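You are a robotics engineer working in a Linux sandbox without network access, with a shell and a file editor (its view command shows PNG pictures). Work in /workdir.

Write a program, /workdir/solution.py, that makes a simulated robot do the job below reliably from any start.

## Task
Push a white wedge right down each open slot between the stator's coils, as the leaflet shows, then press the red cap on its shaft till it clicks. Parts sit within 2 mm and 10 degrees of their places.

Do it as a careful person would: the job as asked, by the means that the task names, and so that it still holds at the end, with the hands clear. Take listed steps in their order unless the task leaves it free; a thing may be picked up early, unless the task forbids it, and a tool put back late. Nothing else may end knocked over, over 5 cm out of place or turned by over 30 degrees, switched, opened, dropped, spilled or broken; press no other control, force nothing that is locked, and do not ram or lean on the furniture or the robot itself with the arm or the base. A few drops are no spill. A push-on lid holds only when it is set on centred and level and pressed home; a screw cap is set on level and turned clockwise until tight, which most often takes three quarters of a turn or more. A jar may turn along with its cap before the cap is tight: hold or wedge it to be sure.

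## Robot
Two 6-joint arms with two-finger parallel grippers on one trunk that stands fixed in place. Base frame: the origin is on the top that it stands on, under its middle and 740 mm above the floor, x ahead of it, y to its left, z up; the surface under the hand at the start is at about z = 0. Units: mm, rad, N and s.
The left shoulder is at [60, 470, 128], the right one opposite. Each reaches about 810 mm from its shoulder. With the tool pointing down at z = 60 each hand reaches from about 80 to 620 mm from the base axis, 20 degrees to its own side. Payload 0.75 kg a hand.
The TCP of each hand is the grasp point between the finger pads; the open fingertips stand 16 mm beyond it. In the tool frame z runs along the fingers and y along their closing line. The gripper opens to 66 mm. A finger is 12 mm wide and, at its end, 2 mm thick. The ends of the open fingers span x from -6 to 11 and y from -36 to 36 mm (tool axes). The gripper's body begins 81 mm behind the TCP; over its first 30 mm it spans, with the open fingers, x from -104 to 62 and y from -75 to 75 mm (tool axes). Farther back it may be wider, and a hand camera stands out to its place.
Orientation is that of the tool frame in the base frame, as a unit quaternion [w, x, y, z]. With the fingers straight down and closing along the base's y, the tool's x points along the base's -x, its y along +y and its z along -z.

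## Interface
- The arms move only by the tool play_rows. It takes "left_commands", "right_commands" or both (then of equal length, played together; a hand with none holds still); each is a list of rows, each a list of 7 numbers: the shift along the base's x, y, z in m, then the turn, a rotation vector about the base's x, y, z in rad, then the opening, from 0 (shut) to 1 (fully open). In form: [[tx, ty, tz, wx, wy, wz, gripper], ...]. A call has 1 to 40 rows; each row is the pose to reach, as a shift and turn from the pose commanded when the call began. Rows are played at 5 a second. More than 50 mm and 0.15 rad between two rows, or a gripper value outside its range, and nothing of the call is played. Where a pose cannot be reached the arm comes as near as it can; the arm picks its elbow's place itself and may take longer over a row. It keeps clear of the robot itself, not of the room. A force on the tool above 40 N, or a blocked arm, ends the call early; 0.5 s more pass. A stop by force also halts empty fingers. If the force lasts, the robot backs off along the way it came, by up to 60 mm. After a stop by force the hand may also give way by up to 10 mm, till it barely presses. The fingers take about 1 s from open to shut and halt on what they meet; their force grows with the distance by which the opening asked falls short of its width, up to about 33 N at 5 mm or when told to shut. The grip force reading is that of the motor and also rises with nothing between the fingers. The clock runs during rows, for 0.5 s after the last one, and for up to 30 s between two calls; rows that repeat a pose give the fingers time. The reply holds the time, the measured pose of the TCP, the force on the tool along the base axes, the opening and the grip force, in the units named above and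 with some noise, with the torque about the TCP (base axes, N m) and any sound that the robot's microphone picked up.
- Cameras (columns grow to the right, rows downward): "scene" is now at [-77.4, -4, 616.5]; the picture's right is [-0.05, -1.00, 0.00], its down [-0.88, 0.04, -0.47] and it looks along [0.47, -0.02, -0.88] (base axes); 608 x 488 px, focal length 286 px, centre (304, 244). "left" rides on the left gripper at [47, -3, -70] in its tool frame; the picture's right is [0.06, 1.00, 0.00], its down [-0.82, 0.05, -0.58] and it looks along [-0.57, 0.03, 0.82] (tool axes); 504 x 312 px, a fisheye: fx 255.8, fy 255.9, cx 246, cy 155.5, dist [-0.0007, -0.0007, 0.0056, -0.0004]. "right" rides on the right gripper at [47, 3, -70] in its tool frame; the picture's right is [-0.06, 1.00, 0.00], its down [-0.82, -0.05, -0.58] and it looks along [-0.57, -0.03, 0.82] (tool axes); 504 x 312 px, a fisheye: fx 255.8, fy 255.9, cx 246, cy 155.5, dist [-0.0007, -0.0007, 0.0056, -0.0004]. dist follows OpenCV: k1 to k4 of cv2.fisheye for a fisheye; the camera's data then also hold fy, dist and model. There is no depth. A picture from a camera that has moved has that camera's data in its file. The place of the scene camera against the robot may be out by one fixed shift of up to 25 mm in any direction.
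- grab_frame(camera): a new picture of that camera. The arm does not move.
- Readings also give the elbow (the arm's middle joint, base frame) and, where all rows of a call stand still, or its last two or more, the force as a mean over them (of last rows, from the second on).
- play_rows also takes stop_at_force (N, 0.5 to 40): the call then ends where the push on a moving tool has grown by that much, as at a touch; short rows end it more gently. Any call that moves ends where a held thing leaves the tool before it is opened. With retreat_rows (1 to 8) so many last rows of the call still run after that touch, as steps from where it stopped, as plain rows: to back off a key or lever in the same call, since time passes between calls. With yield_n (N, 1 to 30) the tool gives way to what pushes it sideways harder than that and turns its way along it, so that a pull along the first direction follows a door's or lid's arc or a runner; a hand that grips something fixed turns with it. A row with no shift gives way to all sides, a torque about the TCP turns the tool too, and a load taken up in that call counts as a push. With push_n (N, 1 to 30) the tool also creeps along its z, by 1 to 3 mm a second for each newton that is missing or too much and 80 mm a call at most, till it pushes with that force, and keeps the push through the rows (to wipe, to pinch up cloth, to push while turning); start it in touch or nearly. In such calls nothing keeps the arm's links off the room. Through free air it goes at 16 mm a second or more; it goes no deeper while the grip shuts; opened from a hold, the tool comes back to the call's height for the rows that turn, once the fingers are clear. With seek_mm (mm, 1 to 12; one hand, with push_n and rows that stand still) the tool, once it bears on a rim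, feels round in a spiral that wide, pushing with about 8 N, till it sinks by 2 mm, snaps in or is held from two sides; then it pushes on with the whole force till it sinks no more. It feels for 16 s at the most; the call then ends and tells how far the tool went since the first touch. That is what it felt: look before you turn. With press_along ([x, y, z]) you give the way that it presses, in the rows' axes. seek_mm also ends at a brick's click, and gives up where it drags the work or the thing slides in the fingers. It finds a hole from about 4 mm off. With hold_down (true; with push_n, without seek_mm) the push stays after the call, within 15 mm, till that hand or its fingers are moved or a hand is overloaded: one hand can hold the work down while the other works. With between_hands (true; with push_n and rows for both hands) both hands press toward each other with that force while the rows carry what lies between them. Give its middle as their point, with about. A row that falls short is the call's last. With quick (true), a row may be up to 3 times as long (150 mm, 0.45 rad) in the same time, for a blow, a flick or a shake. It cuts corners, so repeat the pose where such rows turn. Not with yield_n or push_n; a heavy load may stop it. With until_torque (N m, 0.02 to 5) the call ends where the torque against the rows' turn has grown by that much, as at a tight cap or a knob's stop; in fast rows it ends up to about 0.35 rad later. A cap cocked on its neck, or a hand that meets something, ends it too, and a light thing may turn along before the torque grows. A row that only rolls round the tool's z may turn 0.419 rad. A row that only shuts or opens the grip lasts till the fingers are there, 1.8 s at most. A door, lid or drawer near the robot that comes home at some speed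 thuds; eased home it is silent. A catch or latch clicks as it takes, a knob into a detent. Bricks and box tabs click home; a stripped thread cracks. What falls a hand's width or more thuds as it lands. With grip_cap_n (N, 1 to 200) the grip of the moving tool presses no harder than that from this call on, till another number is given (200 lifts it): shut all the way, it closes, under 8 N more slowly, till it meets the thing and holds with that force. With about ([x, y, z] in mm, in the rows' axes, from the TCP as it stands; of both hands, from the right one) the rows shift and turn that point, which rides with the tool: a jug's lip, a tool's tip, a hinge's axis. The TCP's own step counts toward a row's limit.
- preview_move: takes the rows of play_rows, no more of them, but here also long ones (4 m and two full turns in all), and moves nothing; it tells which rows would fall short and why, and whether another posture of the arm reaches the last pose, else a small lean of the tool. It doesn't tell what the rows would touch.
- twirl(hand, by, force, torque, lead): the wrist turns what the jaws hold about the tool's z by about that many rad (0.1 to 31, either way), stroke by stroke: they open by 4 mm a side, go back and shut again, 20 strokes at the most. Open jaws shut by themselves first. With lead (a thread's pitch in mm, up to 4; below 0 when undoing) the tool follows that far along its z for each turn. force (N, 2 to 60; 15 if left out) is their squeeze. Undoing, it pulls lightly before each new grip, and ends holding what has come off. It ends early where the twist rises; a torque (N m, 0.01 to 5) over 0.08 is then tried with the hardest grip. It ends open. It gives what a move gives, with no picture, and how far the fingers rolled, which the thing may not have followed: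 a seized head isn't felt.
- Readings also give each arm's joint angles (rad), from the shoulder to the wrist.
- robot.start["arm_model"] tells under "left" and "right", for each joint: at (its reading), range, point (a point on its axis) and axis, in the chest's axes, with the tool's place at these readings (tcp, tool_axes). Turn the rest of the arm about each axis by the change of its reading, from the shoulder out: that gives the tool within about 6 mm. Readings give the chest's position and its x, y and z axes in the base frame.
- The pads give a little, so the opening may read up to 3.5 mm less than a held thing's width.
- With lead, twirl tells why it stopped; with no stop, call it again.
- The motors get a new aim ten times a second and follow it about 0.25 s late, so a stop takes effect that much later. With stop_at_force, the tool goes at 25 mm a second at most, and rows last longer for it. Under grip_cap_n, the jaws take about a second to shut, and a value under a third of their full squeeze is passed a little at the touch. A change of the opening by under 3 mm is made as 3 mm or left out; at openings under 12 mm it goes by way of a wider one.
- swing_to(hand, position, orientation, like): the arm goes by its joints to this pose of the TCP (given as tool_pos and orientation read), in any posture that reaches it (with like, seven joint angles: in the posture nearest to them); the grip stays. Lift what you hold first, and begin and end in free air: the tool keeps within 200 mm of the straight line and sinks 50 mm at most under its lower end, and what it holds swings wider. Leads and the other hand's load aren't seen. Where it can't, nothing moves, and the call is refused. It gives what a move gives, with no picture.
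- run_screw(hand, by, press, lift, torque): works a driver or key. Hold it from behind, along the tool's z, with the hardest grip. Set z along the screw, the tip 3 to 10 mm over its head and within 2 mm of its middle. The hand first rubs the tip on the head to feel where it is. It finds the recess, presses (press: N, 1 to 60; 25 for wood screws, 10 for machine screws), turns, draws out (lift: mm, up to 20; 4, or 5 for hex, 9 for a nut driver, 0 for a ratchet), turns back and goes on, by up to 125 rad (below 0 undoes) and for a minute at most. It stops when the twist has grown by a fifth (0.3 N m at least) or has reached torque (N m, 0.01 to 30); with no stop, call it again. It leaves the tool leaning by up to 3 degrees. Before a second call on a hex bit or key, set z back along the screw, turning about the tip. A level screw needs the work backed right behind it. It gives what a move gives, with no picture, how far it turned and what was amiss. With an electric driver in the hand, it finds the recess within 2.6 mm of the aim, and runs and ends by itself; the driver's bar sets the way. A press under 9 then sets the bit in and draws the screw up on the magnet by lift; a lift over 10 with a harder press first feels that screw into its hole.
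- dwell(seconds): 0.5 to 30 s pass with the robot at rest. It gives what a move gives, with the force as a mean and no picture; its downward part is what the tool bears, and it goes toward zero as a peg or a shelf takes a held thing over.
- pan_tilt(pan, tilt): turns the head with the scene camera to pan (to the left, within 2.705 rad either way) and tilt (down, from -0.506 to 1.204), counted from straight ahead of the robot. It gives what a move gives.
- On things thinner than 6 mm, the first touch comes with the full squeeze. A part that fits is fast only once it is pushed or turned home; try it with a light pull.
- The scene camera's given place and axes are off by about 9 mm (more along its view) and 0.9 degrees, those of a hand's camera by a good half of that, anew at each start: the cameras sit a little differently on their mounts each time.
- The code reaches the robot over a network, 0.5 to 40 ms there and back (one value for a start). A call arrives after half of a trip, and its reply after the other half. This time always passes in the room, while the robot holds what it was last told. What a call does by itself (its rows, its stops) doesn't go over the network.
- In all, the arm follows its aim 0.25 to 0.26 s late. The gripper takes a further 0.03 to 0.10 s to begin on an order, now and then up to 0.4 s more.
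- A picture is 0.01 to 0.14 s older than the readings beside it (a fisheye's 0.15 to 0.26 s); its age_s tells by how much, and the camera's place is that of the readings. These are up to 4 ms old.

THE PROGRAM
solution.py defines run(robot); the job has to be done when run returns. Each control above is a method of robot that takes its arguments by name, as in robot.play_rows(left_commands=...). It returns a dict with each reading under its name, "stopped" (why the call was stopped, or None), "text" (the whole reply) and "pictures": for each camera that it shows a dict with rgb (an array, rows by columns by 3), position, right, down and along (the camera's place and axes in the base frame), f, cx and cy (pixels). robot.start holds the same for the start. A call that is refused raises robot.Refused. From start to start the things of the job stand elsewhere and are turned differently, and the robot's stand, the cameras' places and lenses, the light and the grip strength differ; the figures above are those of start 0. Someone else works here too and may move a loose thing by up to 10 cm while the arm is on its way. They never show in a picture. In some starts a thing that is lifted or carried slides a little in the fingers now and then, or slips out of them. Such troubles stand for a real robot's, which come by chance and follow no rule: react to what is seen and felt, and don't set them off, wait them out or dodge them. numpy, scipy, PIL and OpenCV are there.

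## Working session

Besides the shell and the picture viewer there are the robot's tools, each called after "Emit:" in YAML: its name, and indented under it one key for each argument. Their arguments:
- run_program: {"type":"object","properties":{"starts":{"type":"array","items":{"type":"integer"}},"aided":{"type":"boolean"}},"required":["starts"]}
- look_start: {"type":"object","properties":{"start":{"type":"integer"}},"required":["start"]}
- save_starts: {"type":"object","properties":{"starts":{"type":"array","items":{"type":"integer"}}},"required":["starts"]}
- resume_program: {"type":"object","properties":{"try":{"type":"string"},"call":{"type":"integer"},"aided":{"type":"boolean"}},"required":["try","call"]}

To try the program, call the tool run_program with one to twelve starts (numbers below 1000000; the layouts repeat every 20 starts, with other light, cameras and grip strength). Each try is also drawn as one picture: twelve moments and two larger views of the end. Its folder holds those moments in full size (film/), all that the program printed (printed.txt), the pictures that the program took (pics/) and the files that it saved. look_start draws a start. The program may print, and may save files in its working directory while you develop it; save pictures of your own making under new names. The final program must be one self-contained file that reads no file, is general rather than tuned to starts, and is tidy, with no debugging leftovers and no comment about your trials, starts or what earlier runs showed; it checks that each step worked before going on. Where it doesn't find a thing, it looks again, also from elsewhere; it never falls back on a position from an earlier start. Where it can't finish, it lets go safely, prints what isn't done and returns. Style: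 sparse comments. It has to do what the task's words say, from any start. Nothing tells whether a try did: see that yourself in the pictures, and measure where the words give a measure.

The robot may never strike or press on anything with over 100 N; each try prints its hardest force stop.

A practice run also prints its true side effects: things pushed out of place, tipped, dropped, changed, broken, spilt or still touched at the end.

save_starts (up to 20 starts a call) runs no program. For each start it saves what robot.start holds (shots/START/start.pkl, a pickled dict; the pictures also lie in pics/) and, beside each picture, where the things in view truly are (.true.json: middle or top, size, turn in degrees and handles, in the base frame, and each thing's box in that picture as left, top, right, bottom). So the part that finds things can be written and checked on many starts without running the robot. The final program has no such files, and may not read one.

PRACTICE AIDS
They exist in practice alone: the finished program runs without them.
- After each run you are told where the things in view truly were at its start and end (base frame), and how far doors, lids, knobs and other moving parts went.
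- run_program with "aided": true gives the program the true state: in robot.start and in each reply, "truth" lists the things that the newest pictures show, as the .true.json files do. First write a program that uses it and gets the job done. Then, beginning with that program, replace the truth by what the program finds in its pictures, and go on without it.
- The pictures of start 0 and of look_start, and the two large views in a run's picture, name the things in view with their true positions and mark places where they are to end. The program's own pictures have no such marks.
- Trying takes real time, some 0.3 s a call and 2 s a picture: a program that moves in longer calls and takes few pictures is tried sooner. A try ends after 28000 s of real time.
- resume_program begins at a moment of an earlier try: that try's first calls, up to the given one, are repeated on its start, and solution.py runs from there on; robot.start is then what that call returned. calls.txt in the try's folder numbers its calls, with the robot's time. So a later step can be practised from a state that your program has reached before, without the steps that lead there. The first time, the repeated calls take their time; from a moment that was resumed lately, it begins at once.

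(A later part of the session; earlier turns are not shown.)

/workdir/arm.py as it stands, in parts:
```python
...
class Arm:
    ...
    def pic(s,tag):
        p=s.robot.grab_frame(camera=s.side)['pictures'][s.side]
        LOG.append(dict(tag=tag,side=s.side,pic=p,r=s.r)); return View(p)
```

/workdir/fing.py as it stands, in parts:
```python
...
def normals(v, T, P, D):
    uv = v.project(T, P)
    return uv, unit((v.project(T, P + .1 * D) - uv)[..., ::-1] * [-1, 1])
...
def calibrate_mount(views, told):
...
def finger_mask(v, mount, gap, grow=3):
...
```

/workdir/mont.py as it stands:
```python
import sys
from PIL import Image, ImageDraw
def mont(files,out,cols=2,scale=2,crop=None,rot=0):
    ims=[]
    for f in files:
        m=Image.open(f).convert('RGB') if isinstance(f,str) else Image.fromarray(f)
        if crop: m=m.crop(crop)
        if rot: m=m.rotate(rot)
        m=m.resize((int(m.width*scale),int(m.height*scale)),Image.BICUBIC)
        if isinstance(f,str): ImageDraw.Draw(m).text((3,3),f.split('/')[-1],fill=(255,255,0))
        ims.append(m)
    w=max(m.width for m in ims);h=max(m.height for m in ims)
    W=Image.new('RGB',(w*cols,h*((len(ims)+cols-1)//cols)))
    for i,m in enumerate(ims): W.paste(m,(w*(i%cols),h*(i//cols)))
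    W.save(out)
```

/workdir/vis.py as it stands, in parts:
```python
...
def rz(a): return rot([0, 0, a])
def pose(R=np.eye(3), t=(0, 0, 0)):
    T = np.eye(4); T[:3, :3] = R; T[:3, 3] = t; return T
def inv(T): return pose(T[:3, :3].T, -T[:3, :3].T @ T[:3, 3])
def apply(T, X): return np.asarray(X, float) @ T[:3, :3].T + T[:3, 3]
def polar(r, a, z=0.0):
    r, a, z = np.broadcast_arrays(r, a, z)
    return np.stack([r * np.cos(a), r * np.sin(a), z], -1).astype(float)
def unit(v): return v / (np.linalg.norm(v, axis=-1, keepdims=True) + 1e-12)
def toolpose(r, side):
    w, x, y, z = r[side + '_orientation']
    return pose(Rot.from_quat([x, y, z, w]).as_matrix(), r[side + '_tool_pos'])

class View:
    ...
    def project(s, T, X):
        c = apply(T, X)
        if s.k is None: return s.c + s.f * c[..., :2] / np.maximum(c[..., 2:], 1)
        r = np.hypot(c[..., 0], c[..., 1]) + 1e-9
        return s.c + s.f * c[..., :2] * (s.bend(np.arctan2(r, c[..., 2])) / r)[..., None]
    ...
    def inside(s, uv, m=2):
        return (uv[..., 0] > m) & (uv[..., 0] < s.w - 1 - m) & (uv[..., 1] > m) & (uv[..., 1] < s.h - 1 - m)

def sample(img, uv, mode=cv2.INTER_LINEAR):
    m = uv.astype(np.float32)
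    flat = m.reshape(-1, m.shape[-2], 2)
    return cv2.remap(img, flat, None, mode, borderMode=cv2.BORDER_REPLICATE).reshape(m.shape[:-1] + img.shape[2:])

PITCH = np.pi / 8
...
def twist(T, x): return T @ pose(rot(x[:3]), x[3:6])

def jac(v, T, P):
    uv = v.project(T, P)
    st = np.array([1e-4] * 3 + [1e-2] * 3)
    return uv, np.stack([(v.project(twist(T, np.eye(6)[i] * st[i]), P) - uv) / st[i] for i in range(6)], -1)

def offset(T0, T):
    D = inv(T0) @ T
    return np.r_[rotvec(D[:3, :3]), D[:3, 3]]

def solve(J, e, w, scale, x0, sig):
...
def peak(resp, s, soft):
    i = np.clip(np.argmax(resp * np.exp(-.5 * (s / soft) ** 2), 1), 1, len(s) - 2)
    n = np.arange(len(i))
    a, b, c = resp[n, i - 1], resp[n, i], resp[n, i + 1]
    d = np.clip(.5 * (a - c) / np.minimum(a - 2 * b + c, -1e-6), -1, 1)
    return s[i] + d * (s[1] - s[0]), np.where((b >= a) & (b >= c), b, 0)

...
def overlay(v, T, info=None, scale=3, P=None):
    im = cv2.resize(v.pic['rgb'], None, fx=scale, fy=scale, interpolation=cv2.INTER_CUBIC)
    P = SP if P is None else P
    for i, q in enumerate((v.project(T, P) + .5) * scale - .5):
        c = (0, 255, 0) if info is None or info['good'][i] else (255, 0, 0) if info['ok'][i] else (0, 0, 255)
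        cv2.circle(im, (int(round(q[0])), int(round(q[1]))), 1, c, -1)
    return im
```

```bash
cd /workdir && cat > b1.py <<'E'
from vis import *
from mont import mont
L=pickle.load(open('runs/004_start0/log2.pkl','rb'))[1]
L=[l for l in L if 'T' in l]
ims=[]
S=7
def box(r0,r1,w,z):
    return np.array([(r0,-w,z),(r1,-w,z),(r1,w,z),(r0,w,z)])
for i in (61,60,59,58,67,54):
    l=L[i]; v=View(l['pic']); T=l['T']
    c=v.project(T,polar(50,0,0)); x0,y0=int(c[0])-55,int(c[1])-30
    x0=max(x0,0);y0=max(y0,0)
    im=cv2.resize(v.pic['rgb'][y0:y0+60,x0:x0+110],None,fx=S,fy=S,interpolation=cv2.INTER_CUBIC)
    for k in (1,):
        for z,col in ((0,(255,0,0)),(5,(0,255,0))):
            q=(v.project(T,box(48.5,51.5,3.5,z)@rz(k*PITCH).T)-[x0,y0]+.5)*S-.5
            cv2.polylines(im,[np.rint(q).astype(np.int32)],True,col,1)
    ims.append(im)
mont(ims,'/tmp/m.png',2,1)
E
python3 b1.py
```

```text
(no output)
```

View /tmp/m.png

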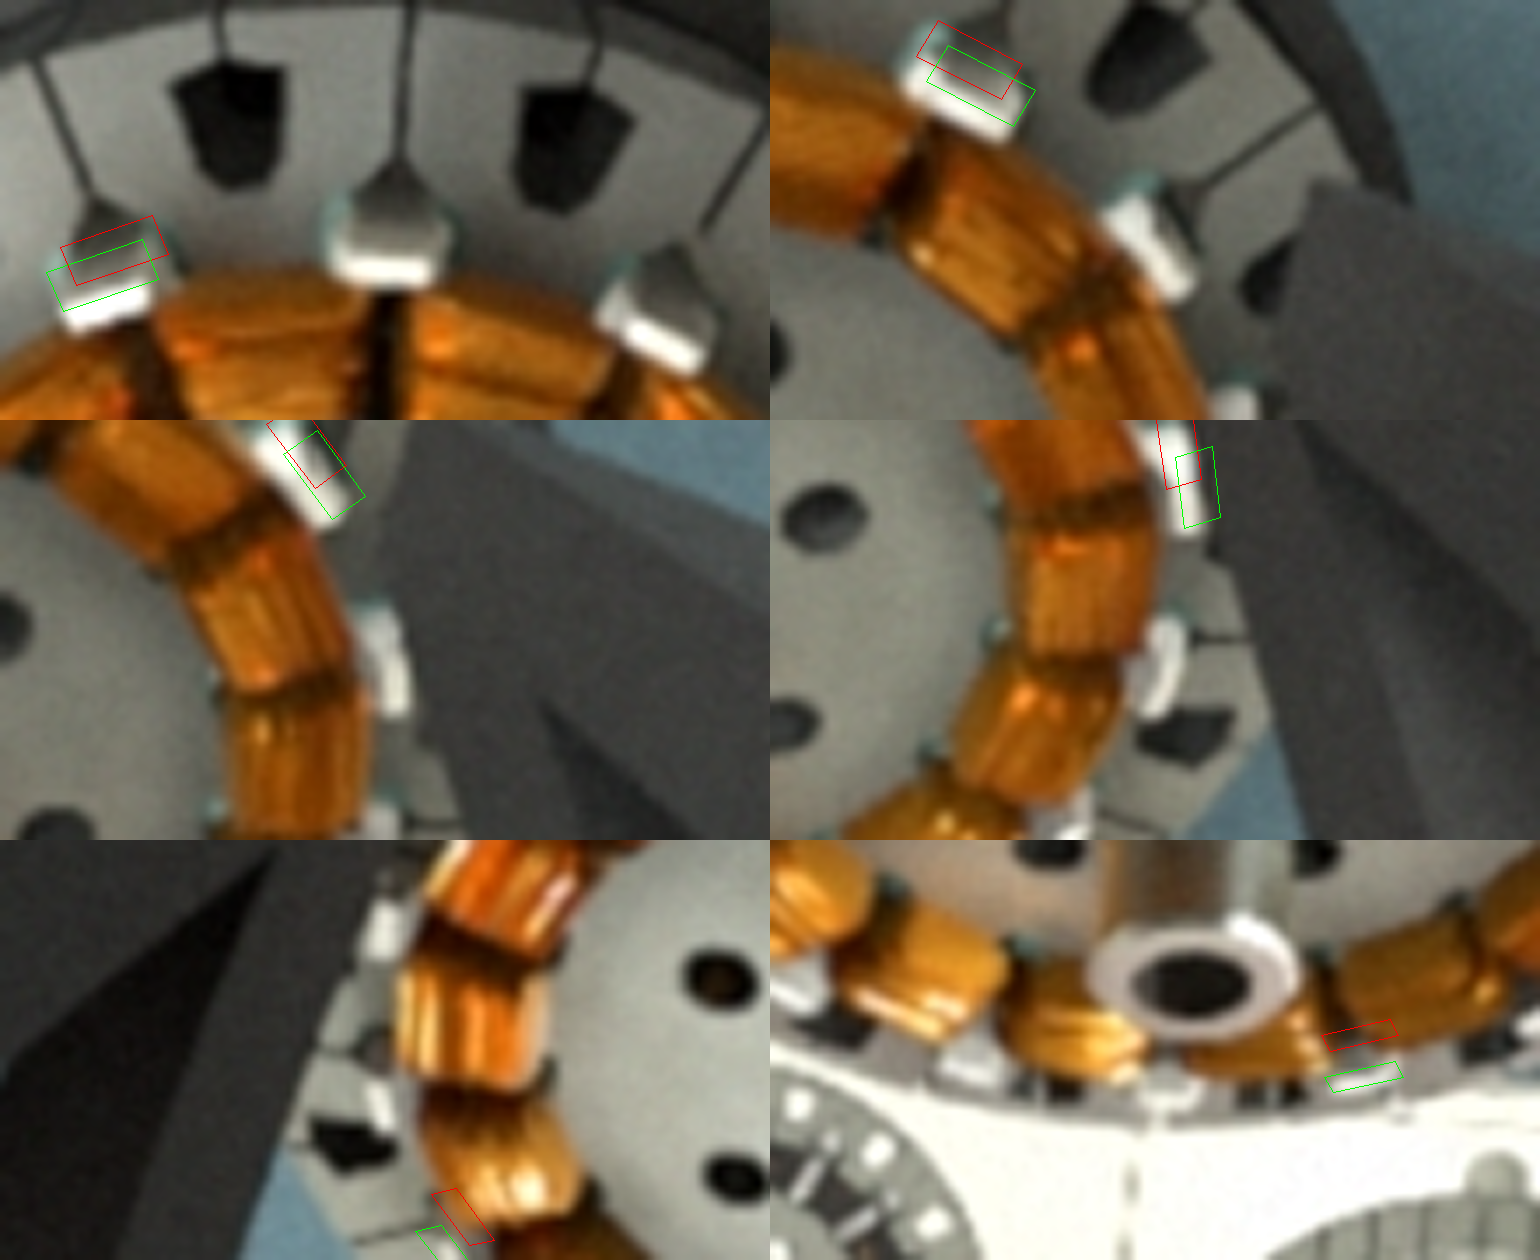

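```bash
cd /workdir && cat > b1.py <<'E'
from vis import *
from mont import mont
ims=[]
S=10
def box(r0,r1,w,z):
    return np.array([(r0,-w,z),(r1,-w,z),(r1,w,z),(r0,w,z)])
for st in (0,1,5):
  L=pickle.load(open(f'runs/004_start{st}/log2.pkl','rb'))[1]
  L=[l for l in L if 'T' in l]
  for i,k in ((61,0),(60,1),(60,2),(59,2),(58,2),(67,-2),(54,2),(54,-2)):
    l=L[i]; v=View(l['pic']); T=l['T']
    c=v.project(T,polar(50,k*PITCH,2)); x0,y0=int(c[0])-19,int(c[1])-15
    x0=max(x0,0);y0=max(y0,0)
    im=cv2.resize(v.pic['rgb'][y0:y0+30,x0:x0+38],None,fx=S,fy=S,interpolation=cv2.INTER_CUBIC)
    for z,col,w in ((0,(255,0,0),3.5),(6,(0,255,0),3)):
        q=(v.project(T,box(47.7,49.9,w,z)@rz(k*PITCH).T)-[x0,y0]+.5)*S-.5
        cv2.polylines(im,[np.rint(q).astype(np.int32)],True,col,1)
    ims.append(im)
mont(ims[:16],'/tmp/m.png',4,1)
E
python3 b1.py
```

```text
(no output)
```

View /tmp/m.png

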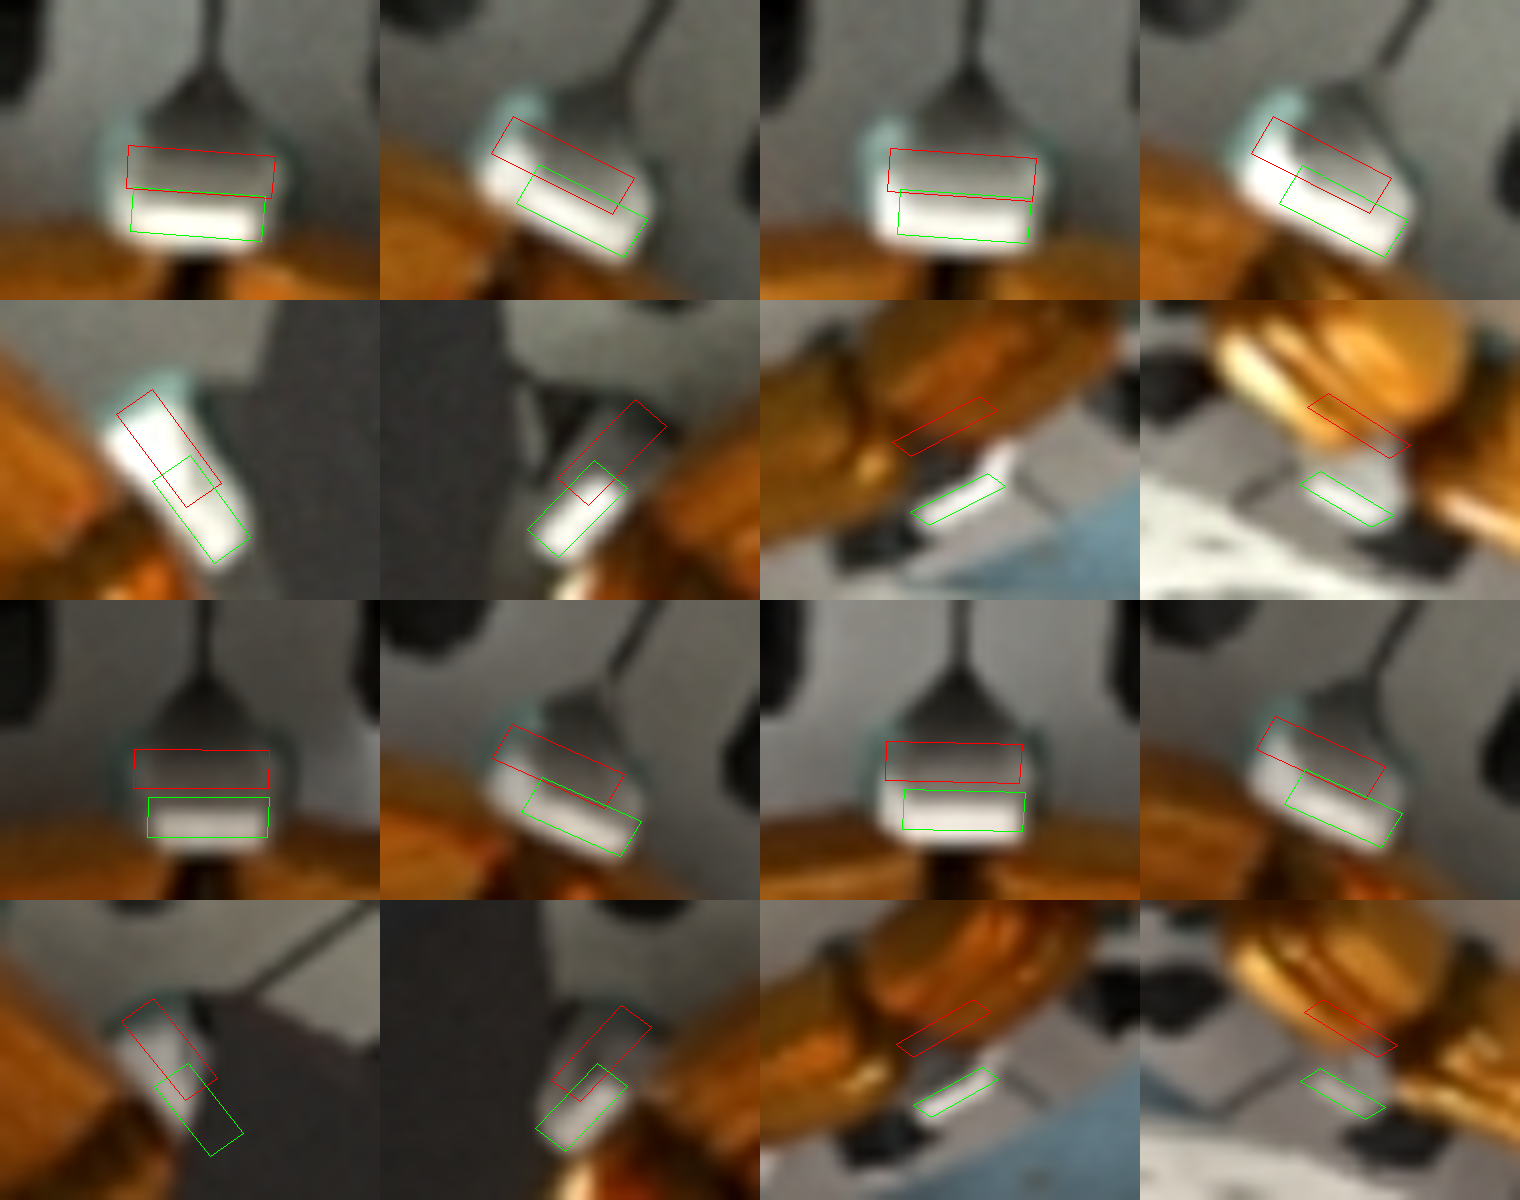

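```bash
cd /workdir && cat > b2.py <<'E'
from vis import *
from mont import mont
ims=[]
for stn in (0,3,8):
  st,L=pickle.load(open(f'runs/006_start{stn}/log.pkl','rb'))
  L=[l for l in L if 'pic' in l and isinstance(l['tag'],tuple)]
  for i in (3,5,6,11,13,14):
    rgb=L[i]['pic']['rgb']; f=rgb.astype(float)
    o=((f[...,0]-f[...,2])/(f[...,0]+10)>.5).astype(np.uint8)
    w=cv2.morphologyEx(o,cv2.MORPH_CLOSE,np.ones((31,31),np.uint8))-o
    n,lab,stt,c=cv2.connectedComponentsWithStats(w)
    j=min([j for j in range(1,n) if stt[j,4]>60],key=lambda j:np.hypot(c[j,0]-246,c[j,1]-60))
    x,y=c[j].astype(int); x=max(x,25);y=max(y,25)
    ims.append(rgb[y-25:y+25,x-22:x+22])
mont(ims,'/tmp/m.png',6,6)
E
python3 b2.py; python3 -c "
import json
for t in json.load(open('/workdir/shots/0/pics/000_scene.true.json'))['things'] if isinstance(json.load(open('/workdir/shots/0/pics/000_scene.true.json')),dict) else json.load(open('/workdir/shots/0/pics/000_scene.true.json')): print(t)
" | cut -c1-220
```

```text
{'name': 'hard slot wedge', 'centre': [166.0, 273.0, 22.0], 'size': [3.0, 7.0, 31.0], 'yaw': -113.0, 'tilt': 0, 'foot_top_z': [6.0, 37.0]}
{'name': 'hard slot wedge', 'centre': [203.0, 257.0, 22.0], 'size': [3.0, 7.0, 31.0], 'yaw': -113.0, 'tilt': 0, 'foot_top_z': [6.0, 37.0]}
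{'name': 'hard slot wedge', 'centre': [240.0, 241.0, 22.0], 'size': [3.0, 7.0, 31.0], 'yaw': -113.0, 'tilt': 0, 'foot_top_z': [6.0, 37.0]}
{'name': 'hard slot wedge', 'centre': [276.0, 226.0, 22.0], 'size': [3.0, 7.0, 31.0], 'yaw': -113.0, 'tilt': 0, 'foot_top_z': [6.0, 37.0]}
{'name': 'hard slot wedge', 'centre': [313.0, 210.0, 22.0], 'size': [3.0, 7.0, 31.0], 'yaw': -113.0, 'tilt': 0, 'foot_top_z': [6.0, 37.0]}
{'name': 'hard slot wedge', 'centre': [350.0, 194.0, 22.0], 'size': [3.0, 7.0, 31.0], 'yaw': -113.0, 'tilt': 0, 'foot_top_z': [6.0, 37.0]}
{'name': 'hard slot wedge', 'centre': [113.0, -254.0, 22.0], 'size': [3.0, 7.0, 31.0], 'yaw': -81.0, 'tilt': 0, 'foot_top_z': [6.0, 37.0]}
{'name': 'hard slot wedge', 'centre': [152.0, -248.0, 22.0], 'size': [3.0, 7.0, 31.0], 'yaw': -81.0, 'tilt': 0, 'foot_top_z': [6.0, 37.0]}
{'name': 'hard slot wedge', 'centre': [192.0, -242.0, 22.0], 'size': [3.0, 7.0, 31.0], 'yaw': -81.0, 'tilt': 0, 'foot_top_z': [6.0, 37.0]}
{'name': 'hard slot wedge', 'centre': [231.0, -236.0, 22.0], 'size': [3.0, 7.0, 31.0], 'yaw': -81.0, 'tilt': 0, 'foot_top_z': [6.0, 37.0]}
{'name': 'hard slot wedge', 'centre': [271.0, -230.0, 22.0], 'size': [3.0, 7.0, 31.0], 'yaw': -81.0, 'tilt': 0, 'foot_top_z': [6.0, 37.0]}
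{'name': 'shaft cap', 'centre': [161.0, -77.0, 12.0], 'size': [21.0, 21.0, 24.0], 'yaw': -105.0, 'tilt': 0, 'foot_top_z': [0.0, 24.0], 'box': [327, 271, 337, 283]}
{'name': 'half-wedged stator', 'centre': [260.0, 0.0, 74.0], 'size': [127.0, 127.0, 128.0], 'yaw': -90.0, 'tilt': 0, 'foot_top_z': [10.0, 138.0], 'box': [268, 198, 325, 250]}
{'name': 'wedge holder', 'centre': [212.0, -239.0, 8.0], 'size': [60.0, 250.0, 16.0], 'yaw': -81.0, 'tilt': 0, 'foot_top_z': [0.0, 16.0], 'box': [367, 213, 427, 307]}
{'name': 'wedge holder', 'centre': [258.0, 234.0, 8.0], 'size': [60.0, 250.0, 16.0], 'yaw': -113.0, 'tilt': 0, 'foot_top_z': [0.0, 16.0], 'box': [167, 207, 237, 299]}
{'name': 'wedging leaflet', 'centre': [567.0, 37.0, 133.0], 'size': [420.0, 193.0, 265.0], 'yaw': -100.0, 'tilt': 0, 'foot_top_z': [0.0, 265.0], 'box': [190, 53, 366, 187]}
```

View /tmp/m.png

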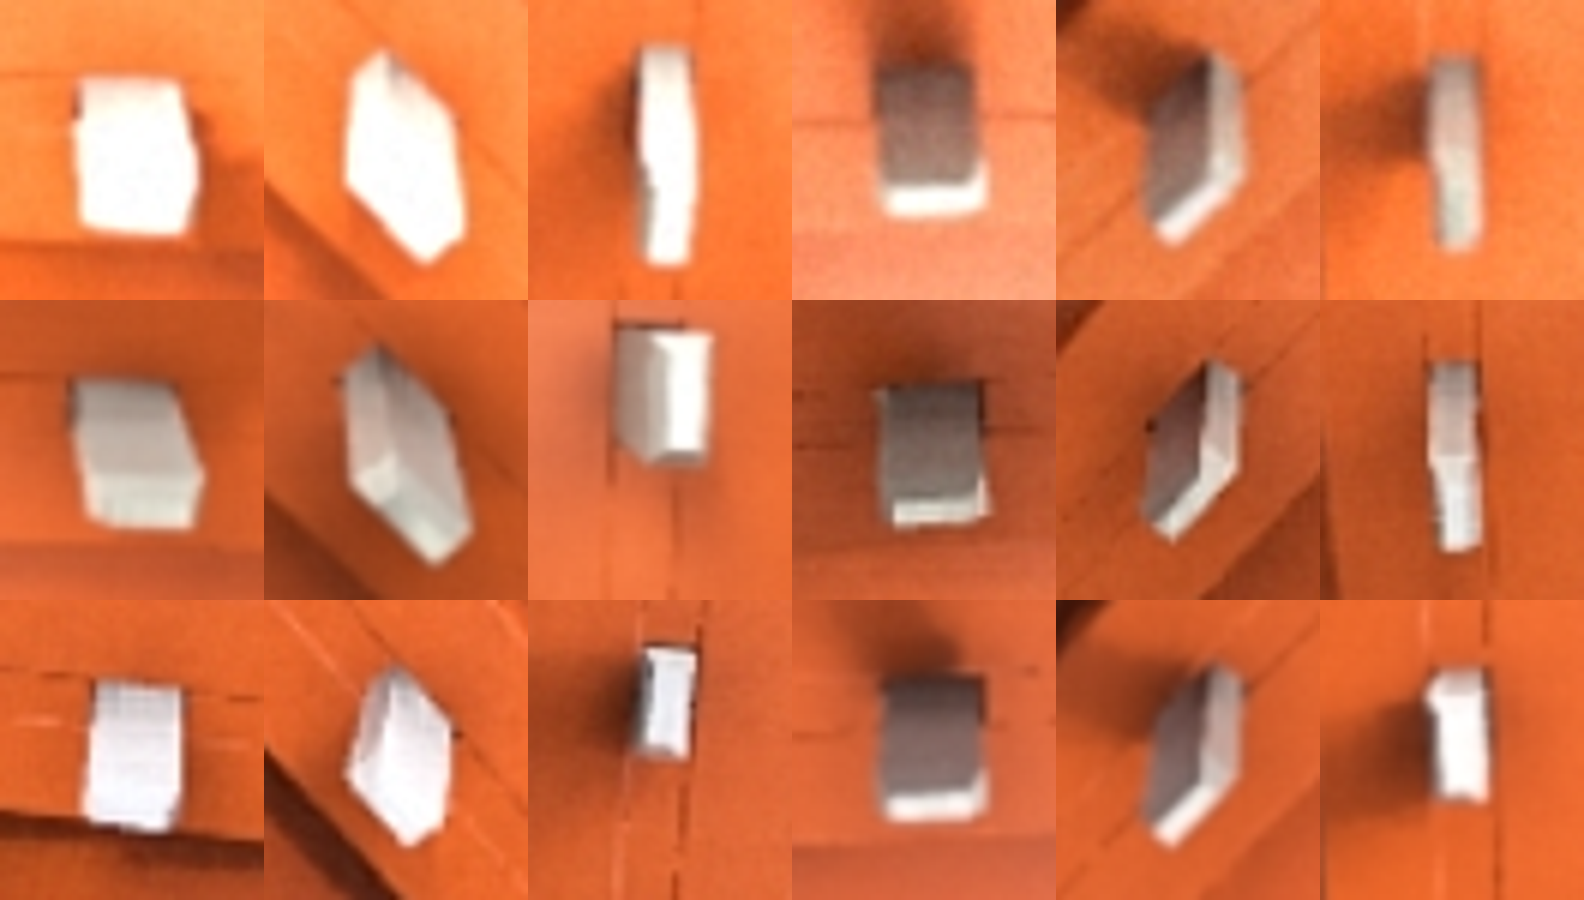

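```bash
cd /workdir && cat > hold.py <<'E'
from vis import *
from fing import *
DIM = dict(hb=3., rw=12., rl=120., x0=-1.5, x1=1.5, w=3.5, top=37., ch=4., cx0=1., cx1=0., cy=.5)
def block(x0, x1, w, z): return [(x, y, z) for x in (x0, x1) for y in (-w, w)]
def outline(T, V, step, trim=.15):
    """Points and directions along the silhouette of a convex solid."""
    c = apply(T, V); z = unit(c.mean(0)); x = unit(np.cross([0, 1, 0], z))
    flat = np.c_[c @ x, c @ np.cross(z, x)] / np.maximum(c @ z, 1)[:, None]
    ring = cv2.convexHull(flat.astype(np.float32), returnPoints=False)[::-1, 0]
    P, D, I = [], [], []
    for i, j in zip(ring, np.roll(ring, -1)):
        n = max(1, int(np.linalg.norm(unit(c[i]) - unit(c[j])) * 256 / step))
        for t in (np.arange(n) + .5) / n:
            P.append(V[i] + t * (V[j] - V[i])); D.append(unit(V[j] - V[i])); I.append((i, j, t))
    return np.array(P), np.array(D), I
def solids(d, present):
    base = np.array(block(-30, 30, 125, 0) + block(-30, 30, 125, d['hb']), float)
    wedge = np.array(block(d['x0'], d['x1'], d['w'], 16) + block(d['x0'], d['x1'], d['w'], d['top'] - d['ch']) + block(d['x0'] + d['cx0'], d['x1'] - d['cx1'], d['w'] - d['cy'], d['top']))
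    return [base] + [wedge + [0, y, 0] for y in present]
def orange(v):
    return (v.rgb[..., 0] - v.rgb[..., 2]) / (v.rgb[..., 0] + 15)
def colour_edges(v, uv, n, L):
    s = np.arange(-L - 3, L + 3.01, .5)
    prof = sample(v.rgb, uv[:, None] + s[:, None] * n[:, None], cv2.INTER_CUBIC)
    slope = ndi.gaussian_filter1d(prof[..., 0] - prof[..., 2], 1.4, 1, order=1)[:, 6:-6] * 2
    return peak(slope / (prof[..., 0].max(1, keepdims=True) + 25), s[6:-6], L)
def refine_holder(v, T, present, free, reach=(10, 6, 3, 2, 2), d=DIM):
    prior = T
    for L in reach:
        parts = [outline(T, V, 2.5 if i else 8) for i, V in enumerate(solids(d, present))]
        P = np.concatenate([p[0] for p in parts]); D = np.concatenate([p[1] * (1 if i else -1) for i, p in enumerate(parts)])
        uv, n = normals(v, T, P, D)
        ok = v.inside(uv, 4) & (sample(free, uv[None])[0] > .99)
        e, k = colour_edges(v, uv, n, L)
        w = ok * np.clip((k - .04) / .08, 0, 1)
        x, r, H = solve(np.einsum('ni,nij->nj', n, jac(v, T, P)[1]), e, w, max(.6, L / 3), offset(prior, T), np.array([.1] * 3 + [20] * 3))
        T = twist(T, x)
    good = (w > .2) & (abs(r) < 1)
    return T, dict(P=P, good=good, ok=ok, frac=good.sum() / ok.sum(), rms=r[good].std(), H=H, uv=uv + e[:, None] * n, nrm=n, w=w, I=[(i, *q) for i, p in enumerate(parts) for q in p[2]])
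def rough_holder(v, cam, near, free):
    m = ((cv2.GaussianBlur(orange(v), (0, 0), 1) > .45) * free).astype(np.uint8)
    n, lab, st, _ = cv2.connectedComponentsWithStats(m)
    best = None
    for j in range(1, n):
        if st[j, 4] < 400: continue
        ray = v.ray(np.argwhere(lab == j)[:, ::-1]) @ cam[:3, :3].T
        X = cam[:3, 3] + ray * ((5 - cam[2, 3]) / np.minimum(ray[:, 2:], -.05))
        c, (a, b), deg = cv2.minAreaRect(X[:, :2].astype(np.float32))
        d = np.linalg.norm(np.array(c) - near[:2, 3])
        yaw = np.radians(deg + 90 * (a > b))
        if np.cos(yaw) * near[0, 0] + np.sin(yaw) * near[1, 0] < 0: yaw += np.pi
        if best is None or d < best[0]: best = d, pose(rz(yaw), [*c, 0]), max(a, b), min(a, b)
    return best
E
cat > b3.py <<'E'
from hold import *
from mont import mont
views=[]
for stn in (0,3,8):
  st,L=pickle.load(open(f'runs/006_start{stn}/log.pkl','rb'))
  for side in ('left','right'):
    G=[l for l in L if 'pic' in l and l['tag']=='g' and l['side']==side]
    told=inv(toolpose(G[0]['r'],side))@View(G[0]['pic']).told
    M,fr=calibrate_mount([(View(l['pic']),l['r'][side+'_finger_gap']) for l in G[:4]],told)
    H=None
    for l in L:
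        if 'pic' in l and isinstance(l['tag'],tuple) and l['side']==side:
            v=View(l['pic']); h=l['tag'][1]; cam=toolpose(l['r'],side)@M
            free=finger_mask(v,M,66)
            Ht=pose(rz(np.radians(h['yaw'])),[*h['centre'][:2],0])
            loc=np.array([apply(inv(Ht),t['centre']) for t in st['truth'] if t['name']=='hard slot wedge'])
            present=[y for y in (-100,-60,-20,20,60,100) if (np.hypot(loc[:,0],loc[:,1]-y)<8).any()]
            if H is None:
                _,H,a,b=rough_holder(v,cam,Ht,free); T=inv(cam)@H; T[:3,3]*=250/a
            else: T=inv(cam)@H
            T,info=refine_holder(v,T,present,free)
            H=cam@T
            print(stn,side,len(present),'frac %.2f rms %.2f'%(info['frac'],info['rms']),(offset(Ht,H)*[57.3,57.3,57.3,1,1,1]).round(1))
            views.append([v,T,present,free,info])
d=dict(DIM); keys=['hb','x0','x1','w','ch','cx0','cx1','cy']
for it in range(4):
    def res(p,vw,x):
        dd=dict(d); dd.update(zip(keys,p)); v,T,present,free,info=vw
        S=solids(dd,present); P=np.array([S[s][i]*(1-t)+S[s][j]*t for s,i,j,t in info['I']])
        return ((v.project(twist(T,x),P)-info['uv'])*info['nrm']).sum(1)
    p=np.array([d[k] for k in keys]); HH=np.eye(len(p))*1e-2; g=0
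    for vw in views:
        r=res(p,vw,np.zeros(6)); w=vw[4]['w']/(1+(r/.7)**2)**2
        A=np.stack([(res(p+1e-3*e,vw,np.zeros(6))-r)/1e-3 for e in np.eye(len(p))],1)
        B=np.stack([(res(p,vw,1e-5*e)-r)/1e-5 for e in np.eye(6)],1)
        A=A-B@np.linalg.solve((B.T*w)@B,(B.T*w)@A)
        HH+=(A.T*w)@A; g=g-(A.T*w)@r
    d.update(zip(keys,p+np.linalg.solve(HH,g))); print({k:round(float(d[k]),2) for k in keys})
    for vw in views: vw[1],vw[4]=refine_holder(vw[0],vw[1],vw[2],vw[3],(2,2),d)
print(np.mean([vw[4]['rms'] for vw in views]))
mont([overlay(vw[0],vw[1],vw[4],3,vw[4]['P'])[:520] for vw in (views[19],views[29],views[43])],'/tmp/m.png',1,1)
E
python3 b3.py
```

```text
0 left 6 frac 0.74 rms 0.31 [-1.7 -1.2 -0.3 -6.1 -4.   1.6]
0 left 6 frac 0.59 rms 0.26 [-1.7 -1.4 -0.3 -6.2 -3.2  0.8]
0 left 6 frac 0.49 rms 0.28 [-1.8 -1.8 -0.3 -6.2 -2.9 -0.5]
0 left 6 frac 0.47 rms 0.30 [-2.4 -1.1 -0.1 -6.1 -1.1  1. ]
0 left 6 frac 0.53 rms 0.29 [-1.6 -2.  -0.2 -5.9 -0.4  3.7]
0 left 6 frac 0.53 rms 0.30 [-2.7 -1.6 -0.6 -5.4 -5.   2.9]
0 left 6 frac 0.57 rms 0.26 [-1.2 -0.4 -0.2 -3.4 -5.5  2.6]
0 left 6 frac 0.72 rms 0.24 [-1.4 -0.4 -0.3 -3.5 -7.3  3.9]
0 right 5 frac 0.65 rms 0.19 [-0.6 -0.6 -2.   6.8 -1.1  1.3]
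0 right 5 frac 0.57 rms 0.28 [-0.6  0.2 -2.1  5.8 -0.9  0.7]
0 right 5 frac 0.54 rms 0.24 [-1.1  0.8 -2.   3.2 -0.8  1.3]
0 right 5 frac 0.46 rms 0.30 [-0.3  0.5 -2.1  6.6 -1.4  0.4]
0 right 5 frac 0.58 rms 0.25 [-0.3 -0.1 -2.1 10.1 -0.5 -0.2]
0 right 5 frac 0.56 rms 0.24 [-0.5 -0.1 -2.2  6.  -2.3  0.9]
0 right 5 frac 0.60 rms 0.21 [-0.6 -1.  -2.3  4.4 -4.9  1.1]
0 right 5 frac 0.64 rms 0.27 [-0.4 -1.3 -2.2  4.7 -5.2  1.4]
3 left 6 frac 0.66 rms 0.26 [-1.1 -1.   2.4 -6.8 -2.1  0.1]
3 left 6 frac 0.54 rms 0.22 [-0.8 -1.5  2.7 -6.7 -2.9 -0.6]
3 left 6 frac 0.57 rms 0.31 [ -1.   -1.5   2.6 -10.3  -3.3  -0.7]
3 left 6 frac 0.48 rms 0.30 [-0.9 -1.5  2.7 -5.8 -1.6  0.9]
3 left 6 frac 0.61 rms 0.33 [-0.8 -1.7  2.8 -1.   0.3  1.8]
3 left 6 frac 0.53 rms 0.28 [-1.6 -1.2  2.6 -4.9 -4.9  2.1]
3 left 6 frac 0.63 rms 0.27 [-0.6  0.3  2.9 -3.4 -5.1  1.9]
3 left 6 frac 0.67 rms 0.27 [-0.7  0.2  2.6 -3.6 -6.5  2.1]
3 right 5 frac 0.71 rms 0.20 [-2.3  0.5  2.1  5.1 -4.3  1.8]
3 right 5 frac 0.69 rms 0.26 [-1.8  0.7  1.8  5.7 -2.9  1.2]
3 right 5 frac 0.65 rms 0.19 [-1.8  1.2  1.6  6.8 -1.1  3.3]
3 right 5 frac 0.59 rms 0.25 [-2.3  1.   1.6  5.1 -3.   0.7]
3 right 5 frac 0.62 rms 0.20 [-1.8  0.6  1.5  3.8 -2.4 -1.9]
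3 right 5 frac 0.68 rms 0.22 [-1.5  0.2  1.2  5.  -3.5  1.1]
3 right 5 frac 0.75 rms 0.27 [-1.9 -0.2  1.3  3.1 -6.2  1.2]
3 right 5 frac 0.74 rms 0.26 [-1.5  0.1  1.6  2.2 -6.5  1.4]
8 left 4 frac 0.75 rms 0.19 [ 2.9 -2.4 -2.7  5.3  5.  -1.6]
8 left 4 frac 0.63 rms 0.27 [ 2.9 -2.8 -2.8  5.4  2.9 -1.8]
8 left 4 frac 0.60 rms 0.17 [ 1.6 -3.  -3.2  9.  -1.7 -0.4]
8 left 4 frac 0.51 rms 0.21 [ 2.6 -0.9 -2.9  2.3  2.5 -0.4]
8 left 4 frac 0.71 rms 0.27 [ 2.7 -0.7 -3.  -3.7  2.8 -4. ]
8 left 4 frac 0.38 rms 0.08 [  3.3  -1.1  -2.7 -10.    6.3  -3.1]
8 left 4 frac 0.26 rms 0.09 [  2.2 -10.8  -3.3 -10.7   5.8  -4.7]
8 left 4 frac 0.25 rms 0.11 [  2.3 -10.9  -3.2 -10.6   6.7  -3.9]
8 right 5 frac 0.64 rms 0.20 [-1.6 -1.5 -0.3 12.  -0.9  0.8]
8 right 5 frac 0.57 rms 0.24 [-1.6 -1.2 -0.5 11.8 -1.2 -0.7]
8 right 5 frac 0.58 rms 0.29 [-1.5 -0.5 -0.5  8.5  0.7  1.8]
8 right 5 frac 0.47 rms 0.29 [-1.1 -0.8 -0.5 11.  -0.5 -0.2]
8 right 5 frac 0.63 rms 0.25 [-1.1 -1.3 -0.4 13.5  1.  -1.9]
8 right 5 frac 0.66 rms 0.19 [-1.7 -1.5 -0.4 10.5 -1.5  0.4]
8 right 5 frac 0.58 rms 0.29 [-1.3 -1.9 -0.9  9.1 -3.1  0.5]
8 right 5 frac 0.69 rms 0.27 [-1.1 -1.8 -0.4  9.7 -3.8  1.2]
{'hb': 3.6, 'x0': -1.54, 'x1': 1.76, 'w': 3.59, 'ch': 4.06, 'cx0': 0.95, 'cx1': 0.3, 'cy': 0.61}
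{'hb': 4.0, 'x0': -1.57, 'x1': 1.85, 'w': 3.67, 'ch': 3.98, 'cx0': 0.86, 'cx1': 0.45, 'cy': 0.71}
{'hb': 4.29, 'x0': -1.58, 'x1': 1.87, 'w': 3.73, 'ch': 3.76, 'cx0': 0.73, 'cx1': 0.51, 'cy': 0.79}
{'hb': 4.56, 'x0': -1.59, 'x1': 1.88, 'w': 3.76, 'ch': 3.71, 'cx0': 0.62, 'cx1': 0.51, 'cy': 0.79}
0.2203616824078316
```

View /tmp/m.png

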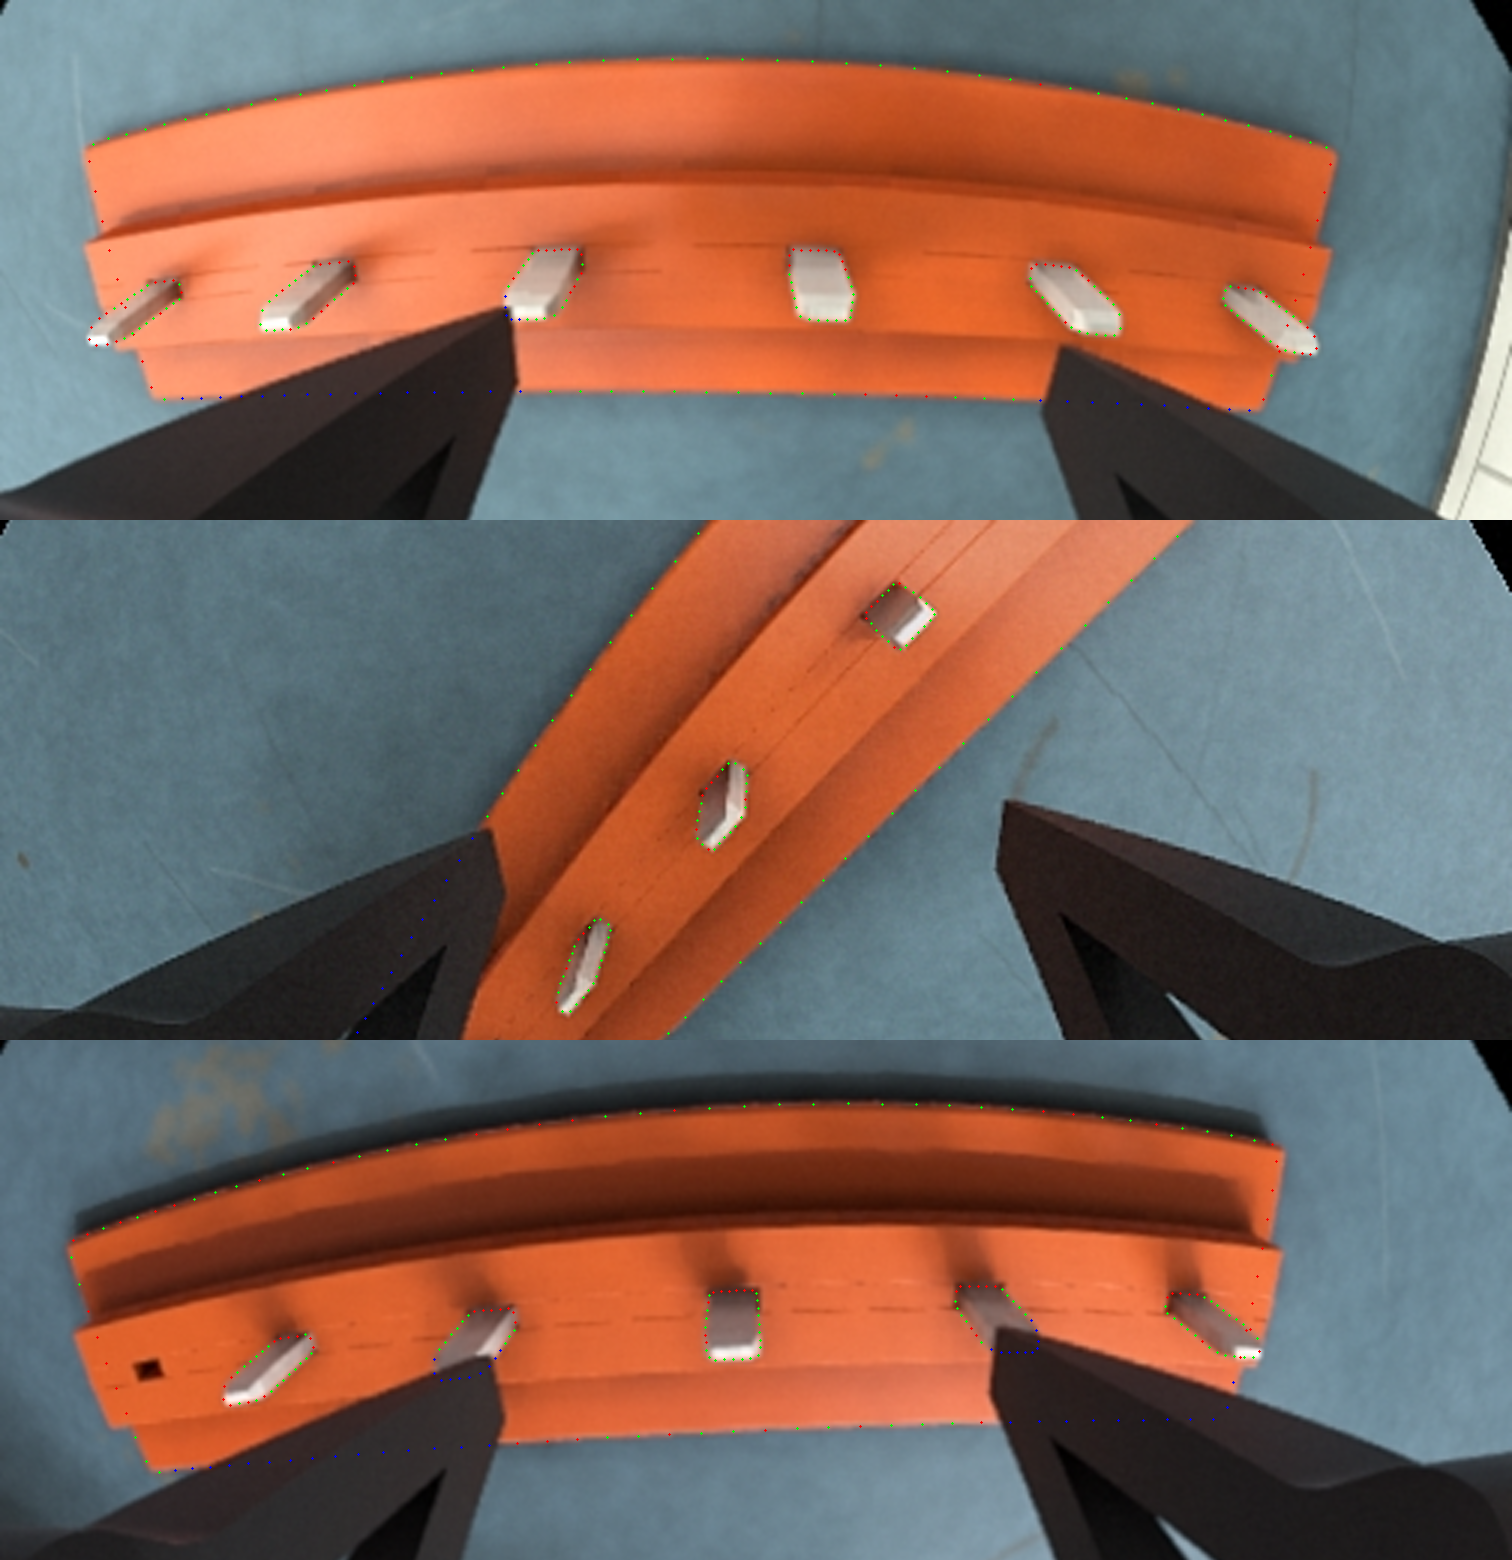

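```bash
cd /workdir && python3 - <<'E'
s=open('hold.py').read()
s=s.replace("hb=3.,","hb=6., z0=0., zr=16., hl=125., hw=30.,").replace("block(-30, 30, 125, 0) + block(-30, 30, 125, d['hb'])","block(-d['hw'], d['hw'], d['hl'], d['z0']) + block(-d['hw'], d['hw'], d['hl'], d['hb'])").replace("d['w'], 16)","d['w'], d['zr'])")
open('hold.py','w').write(s)
s=open('b3.py').read()
s=s.replace("keys=['hb',","keys=['hb','z0','zr','hl','hw',").replace("range(4):","range(8):").replace("(2,2),d)","(4,2,2),d)").replace("(r/.7)","(r/(2 if it<4 else .7))")
s=s.replace("            print(stn,side","            if 0: print(stn,side").replace("            if H is None:","            if len(present)==4: present=[-100,-60,-20,20,60,100]\n            if H is None:")
open('b3.py','w').write(s)
E
python3 b3.py
```

```text
{'hb': 5.87, 'z0': 2.05, 'zr': 15.6, 'hl': 125.1, 'hw': 29.9, 'x0': -1.74, 'x1': 1.75, 'w': 3.62, 'ch': 3.87, 'cx0': 0.66, 'cx1': 0.4, 'cy': 0.52}
{'hb': 5.81, 'z0': 2.5, 'zr': 15.28, 'hl': 124.93, 'hw': 29.84, 'x0': -1.69, 'x1': 1.89, 'w': 3.7, 'ch': 3.74, 'cx0': 0.71, 'cx1': 0.57, 'cy': 0.64}
{'hb': 5.7, 'z0': 2.28, 'zr': 15.0, 'hl': 124.8, 'hw': 29.8, 'x0': -1.66, 'x1': 1.95, 'w': 3.72, 'ch': 3.65, 'cx0': 0.82, 'cx1': 0.71, 'cy': 0.83}
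{'hb': 5.58, 'z0': 2.07, 'zr': 14.8, 'hl': 124.74, 'hw': 29.78, 'x0': -1.65, 'x1': 1.96, 'w': 3.74, 'ch': 3.8, 'cx0': 0.88, 'cx1': 0.81, 'cy': 1.01}
{'hb': 5.53, 'z0': 2.02, 'zr': 14.68, 'hl': 124.72, 'hw': 29.78, 'x0': -1.65, 'x1': 1.95, 'w': 3.74, 'ch': 3.84, 'cx0': 0.89, 'cx1': 0.84, 'cy': 1.05}
{'hb': 5.52, 'z0': 2.01, 'zr': 14.62, 'hl': 124.71, 'hw': 29.78, 'x0': -1.64, 'x1': 1.93, 'w': 3.75, 'ch': 3.84, 'cx0': 0.88, 'cx1': 0.83, 'cy': 1.06}
{'hb': 5.51, 'z0': 2.03, 'zr': 14.59, 'hl': 124.71, 'hw': 29.78, 'x0': -1.64, 'x1': 1.94, 'w': 3.75, 'ch': 3.84, 'cx0': 0.88, 'cx1': 0.84, 'cy': 1.06}
{'hb': 5.51, 'z0': 1.98, 'zr': 14.56, 'hl': 124.72, 'hw': 29.78, 'x0': -1.63, 'x1': 1.94, 'w': 3.75, 'ch': 3.84, 'cx0': 0.88, 'cx1': 0.83, 'cy': 1.05}
0.21501007505912131
```

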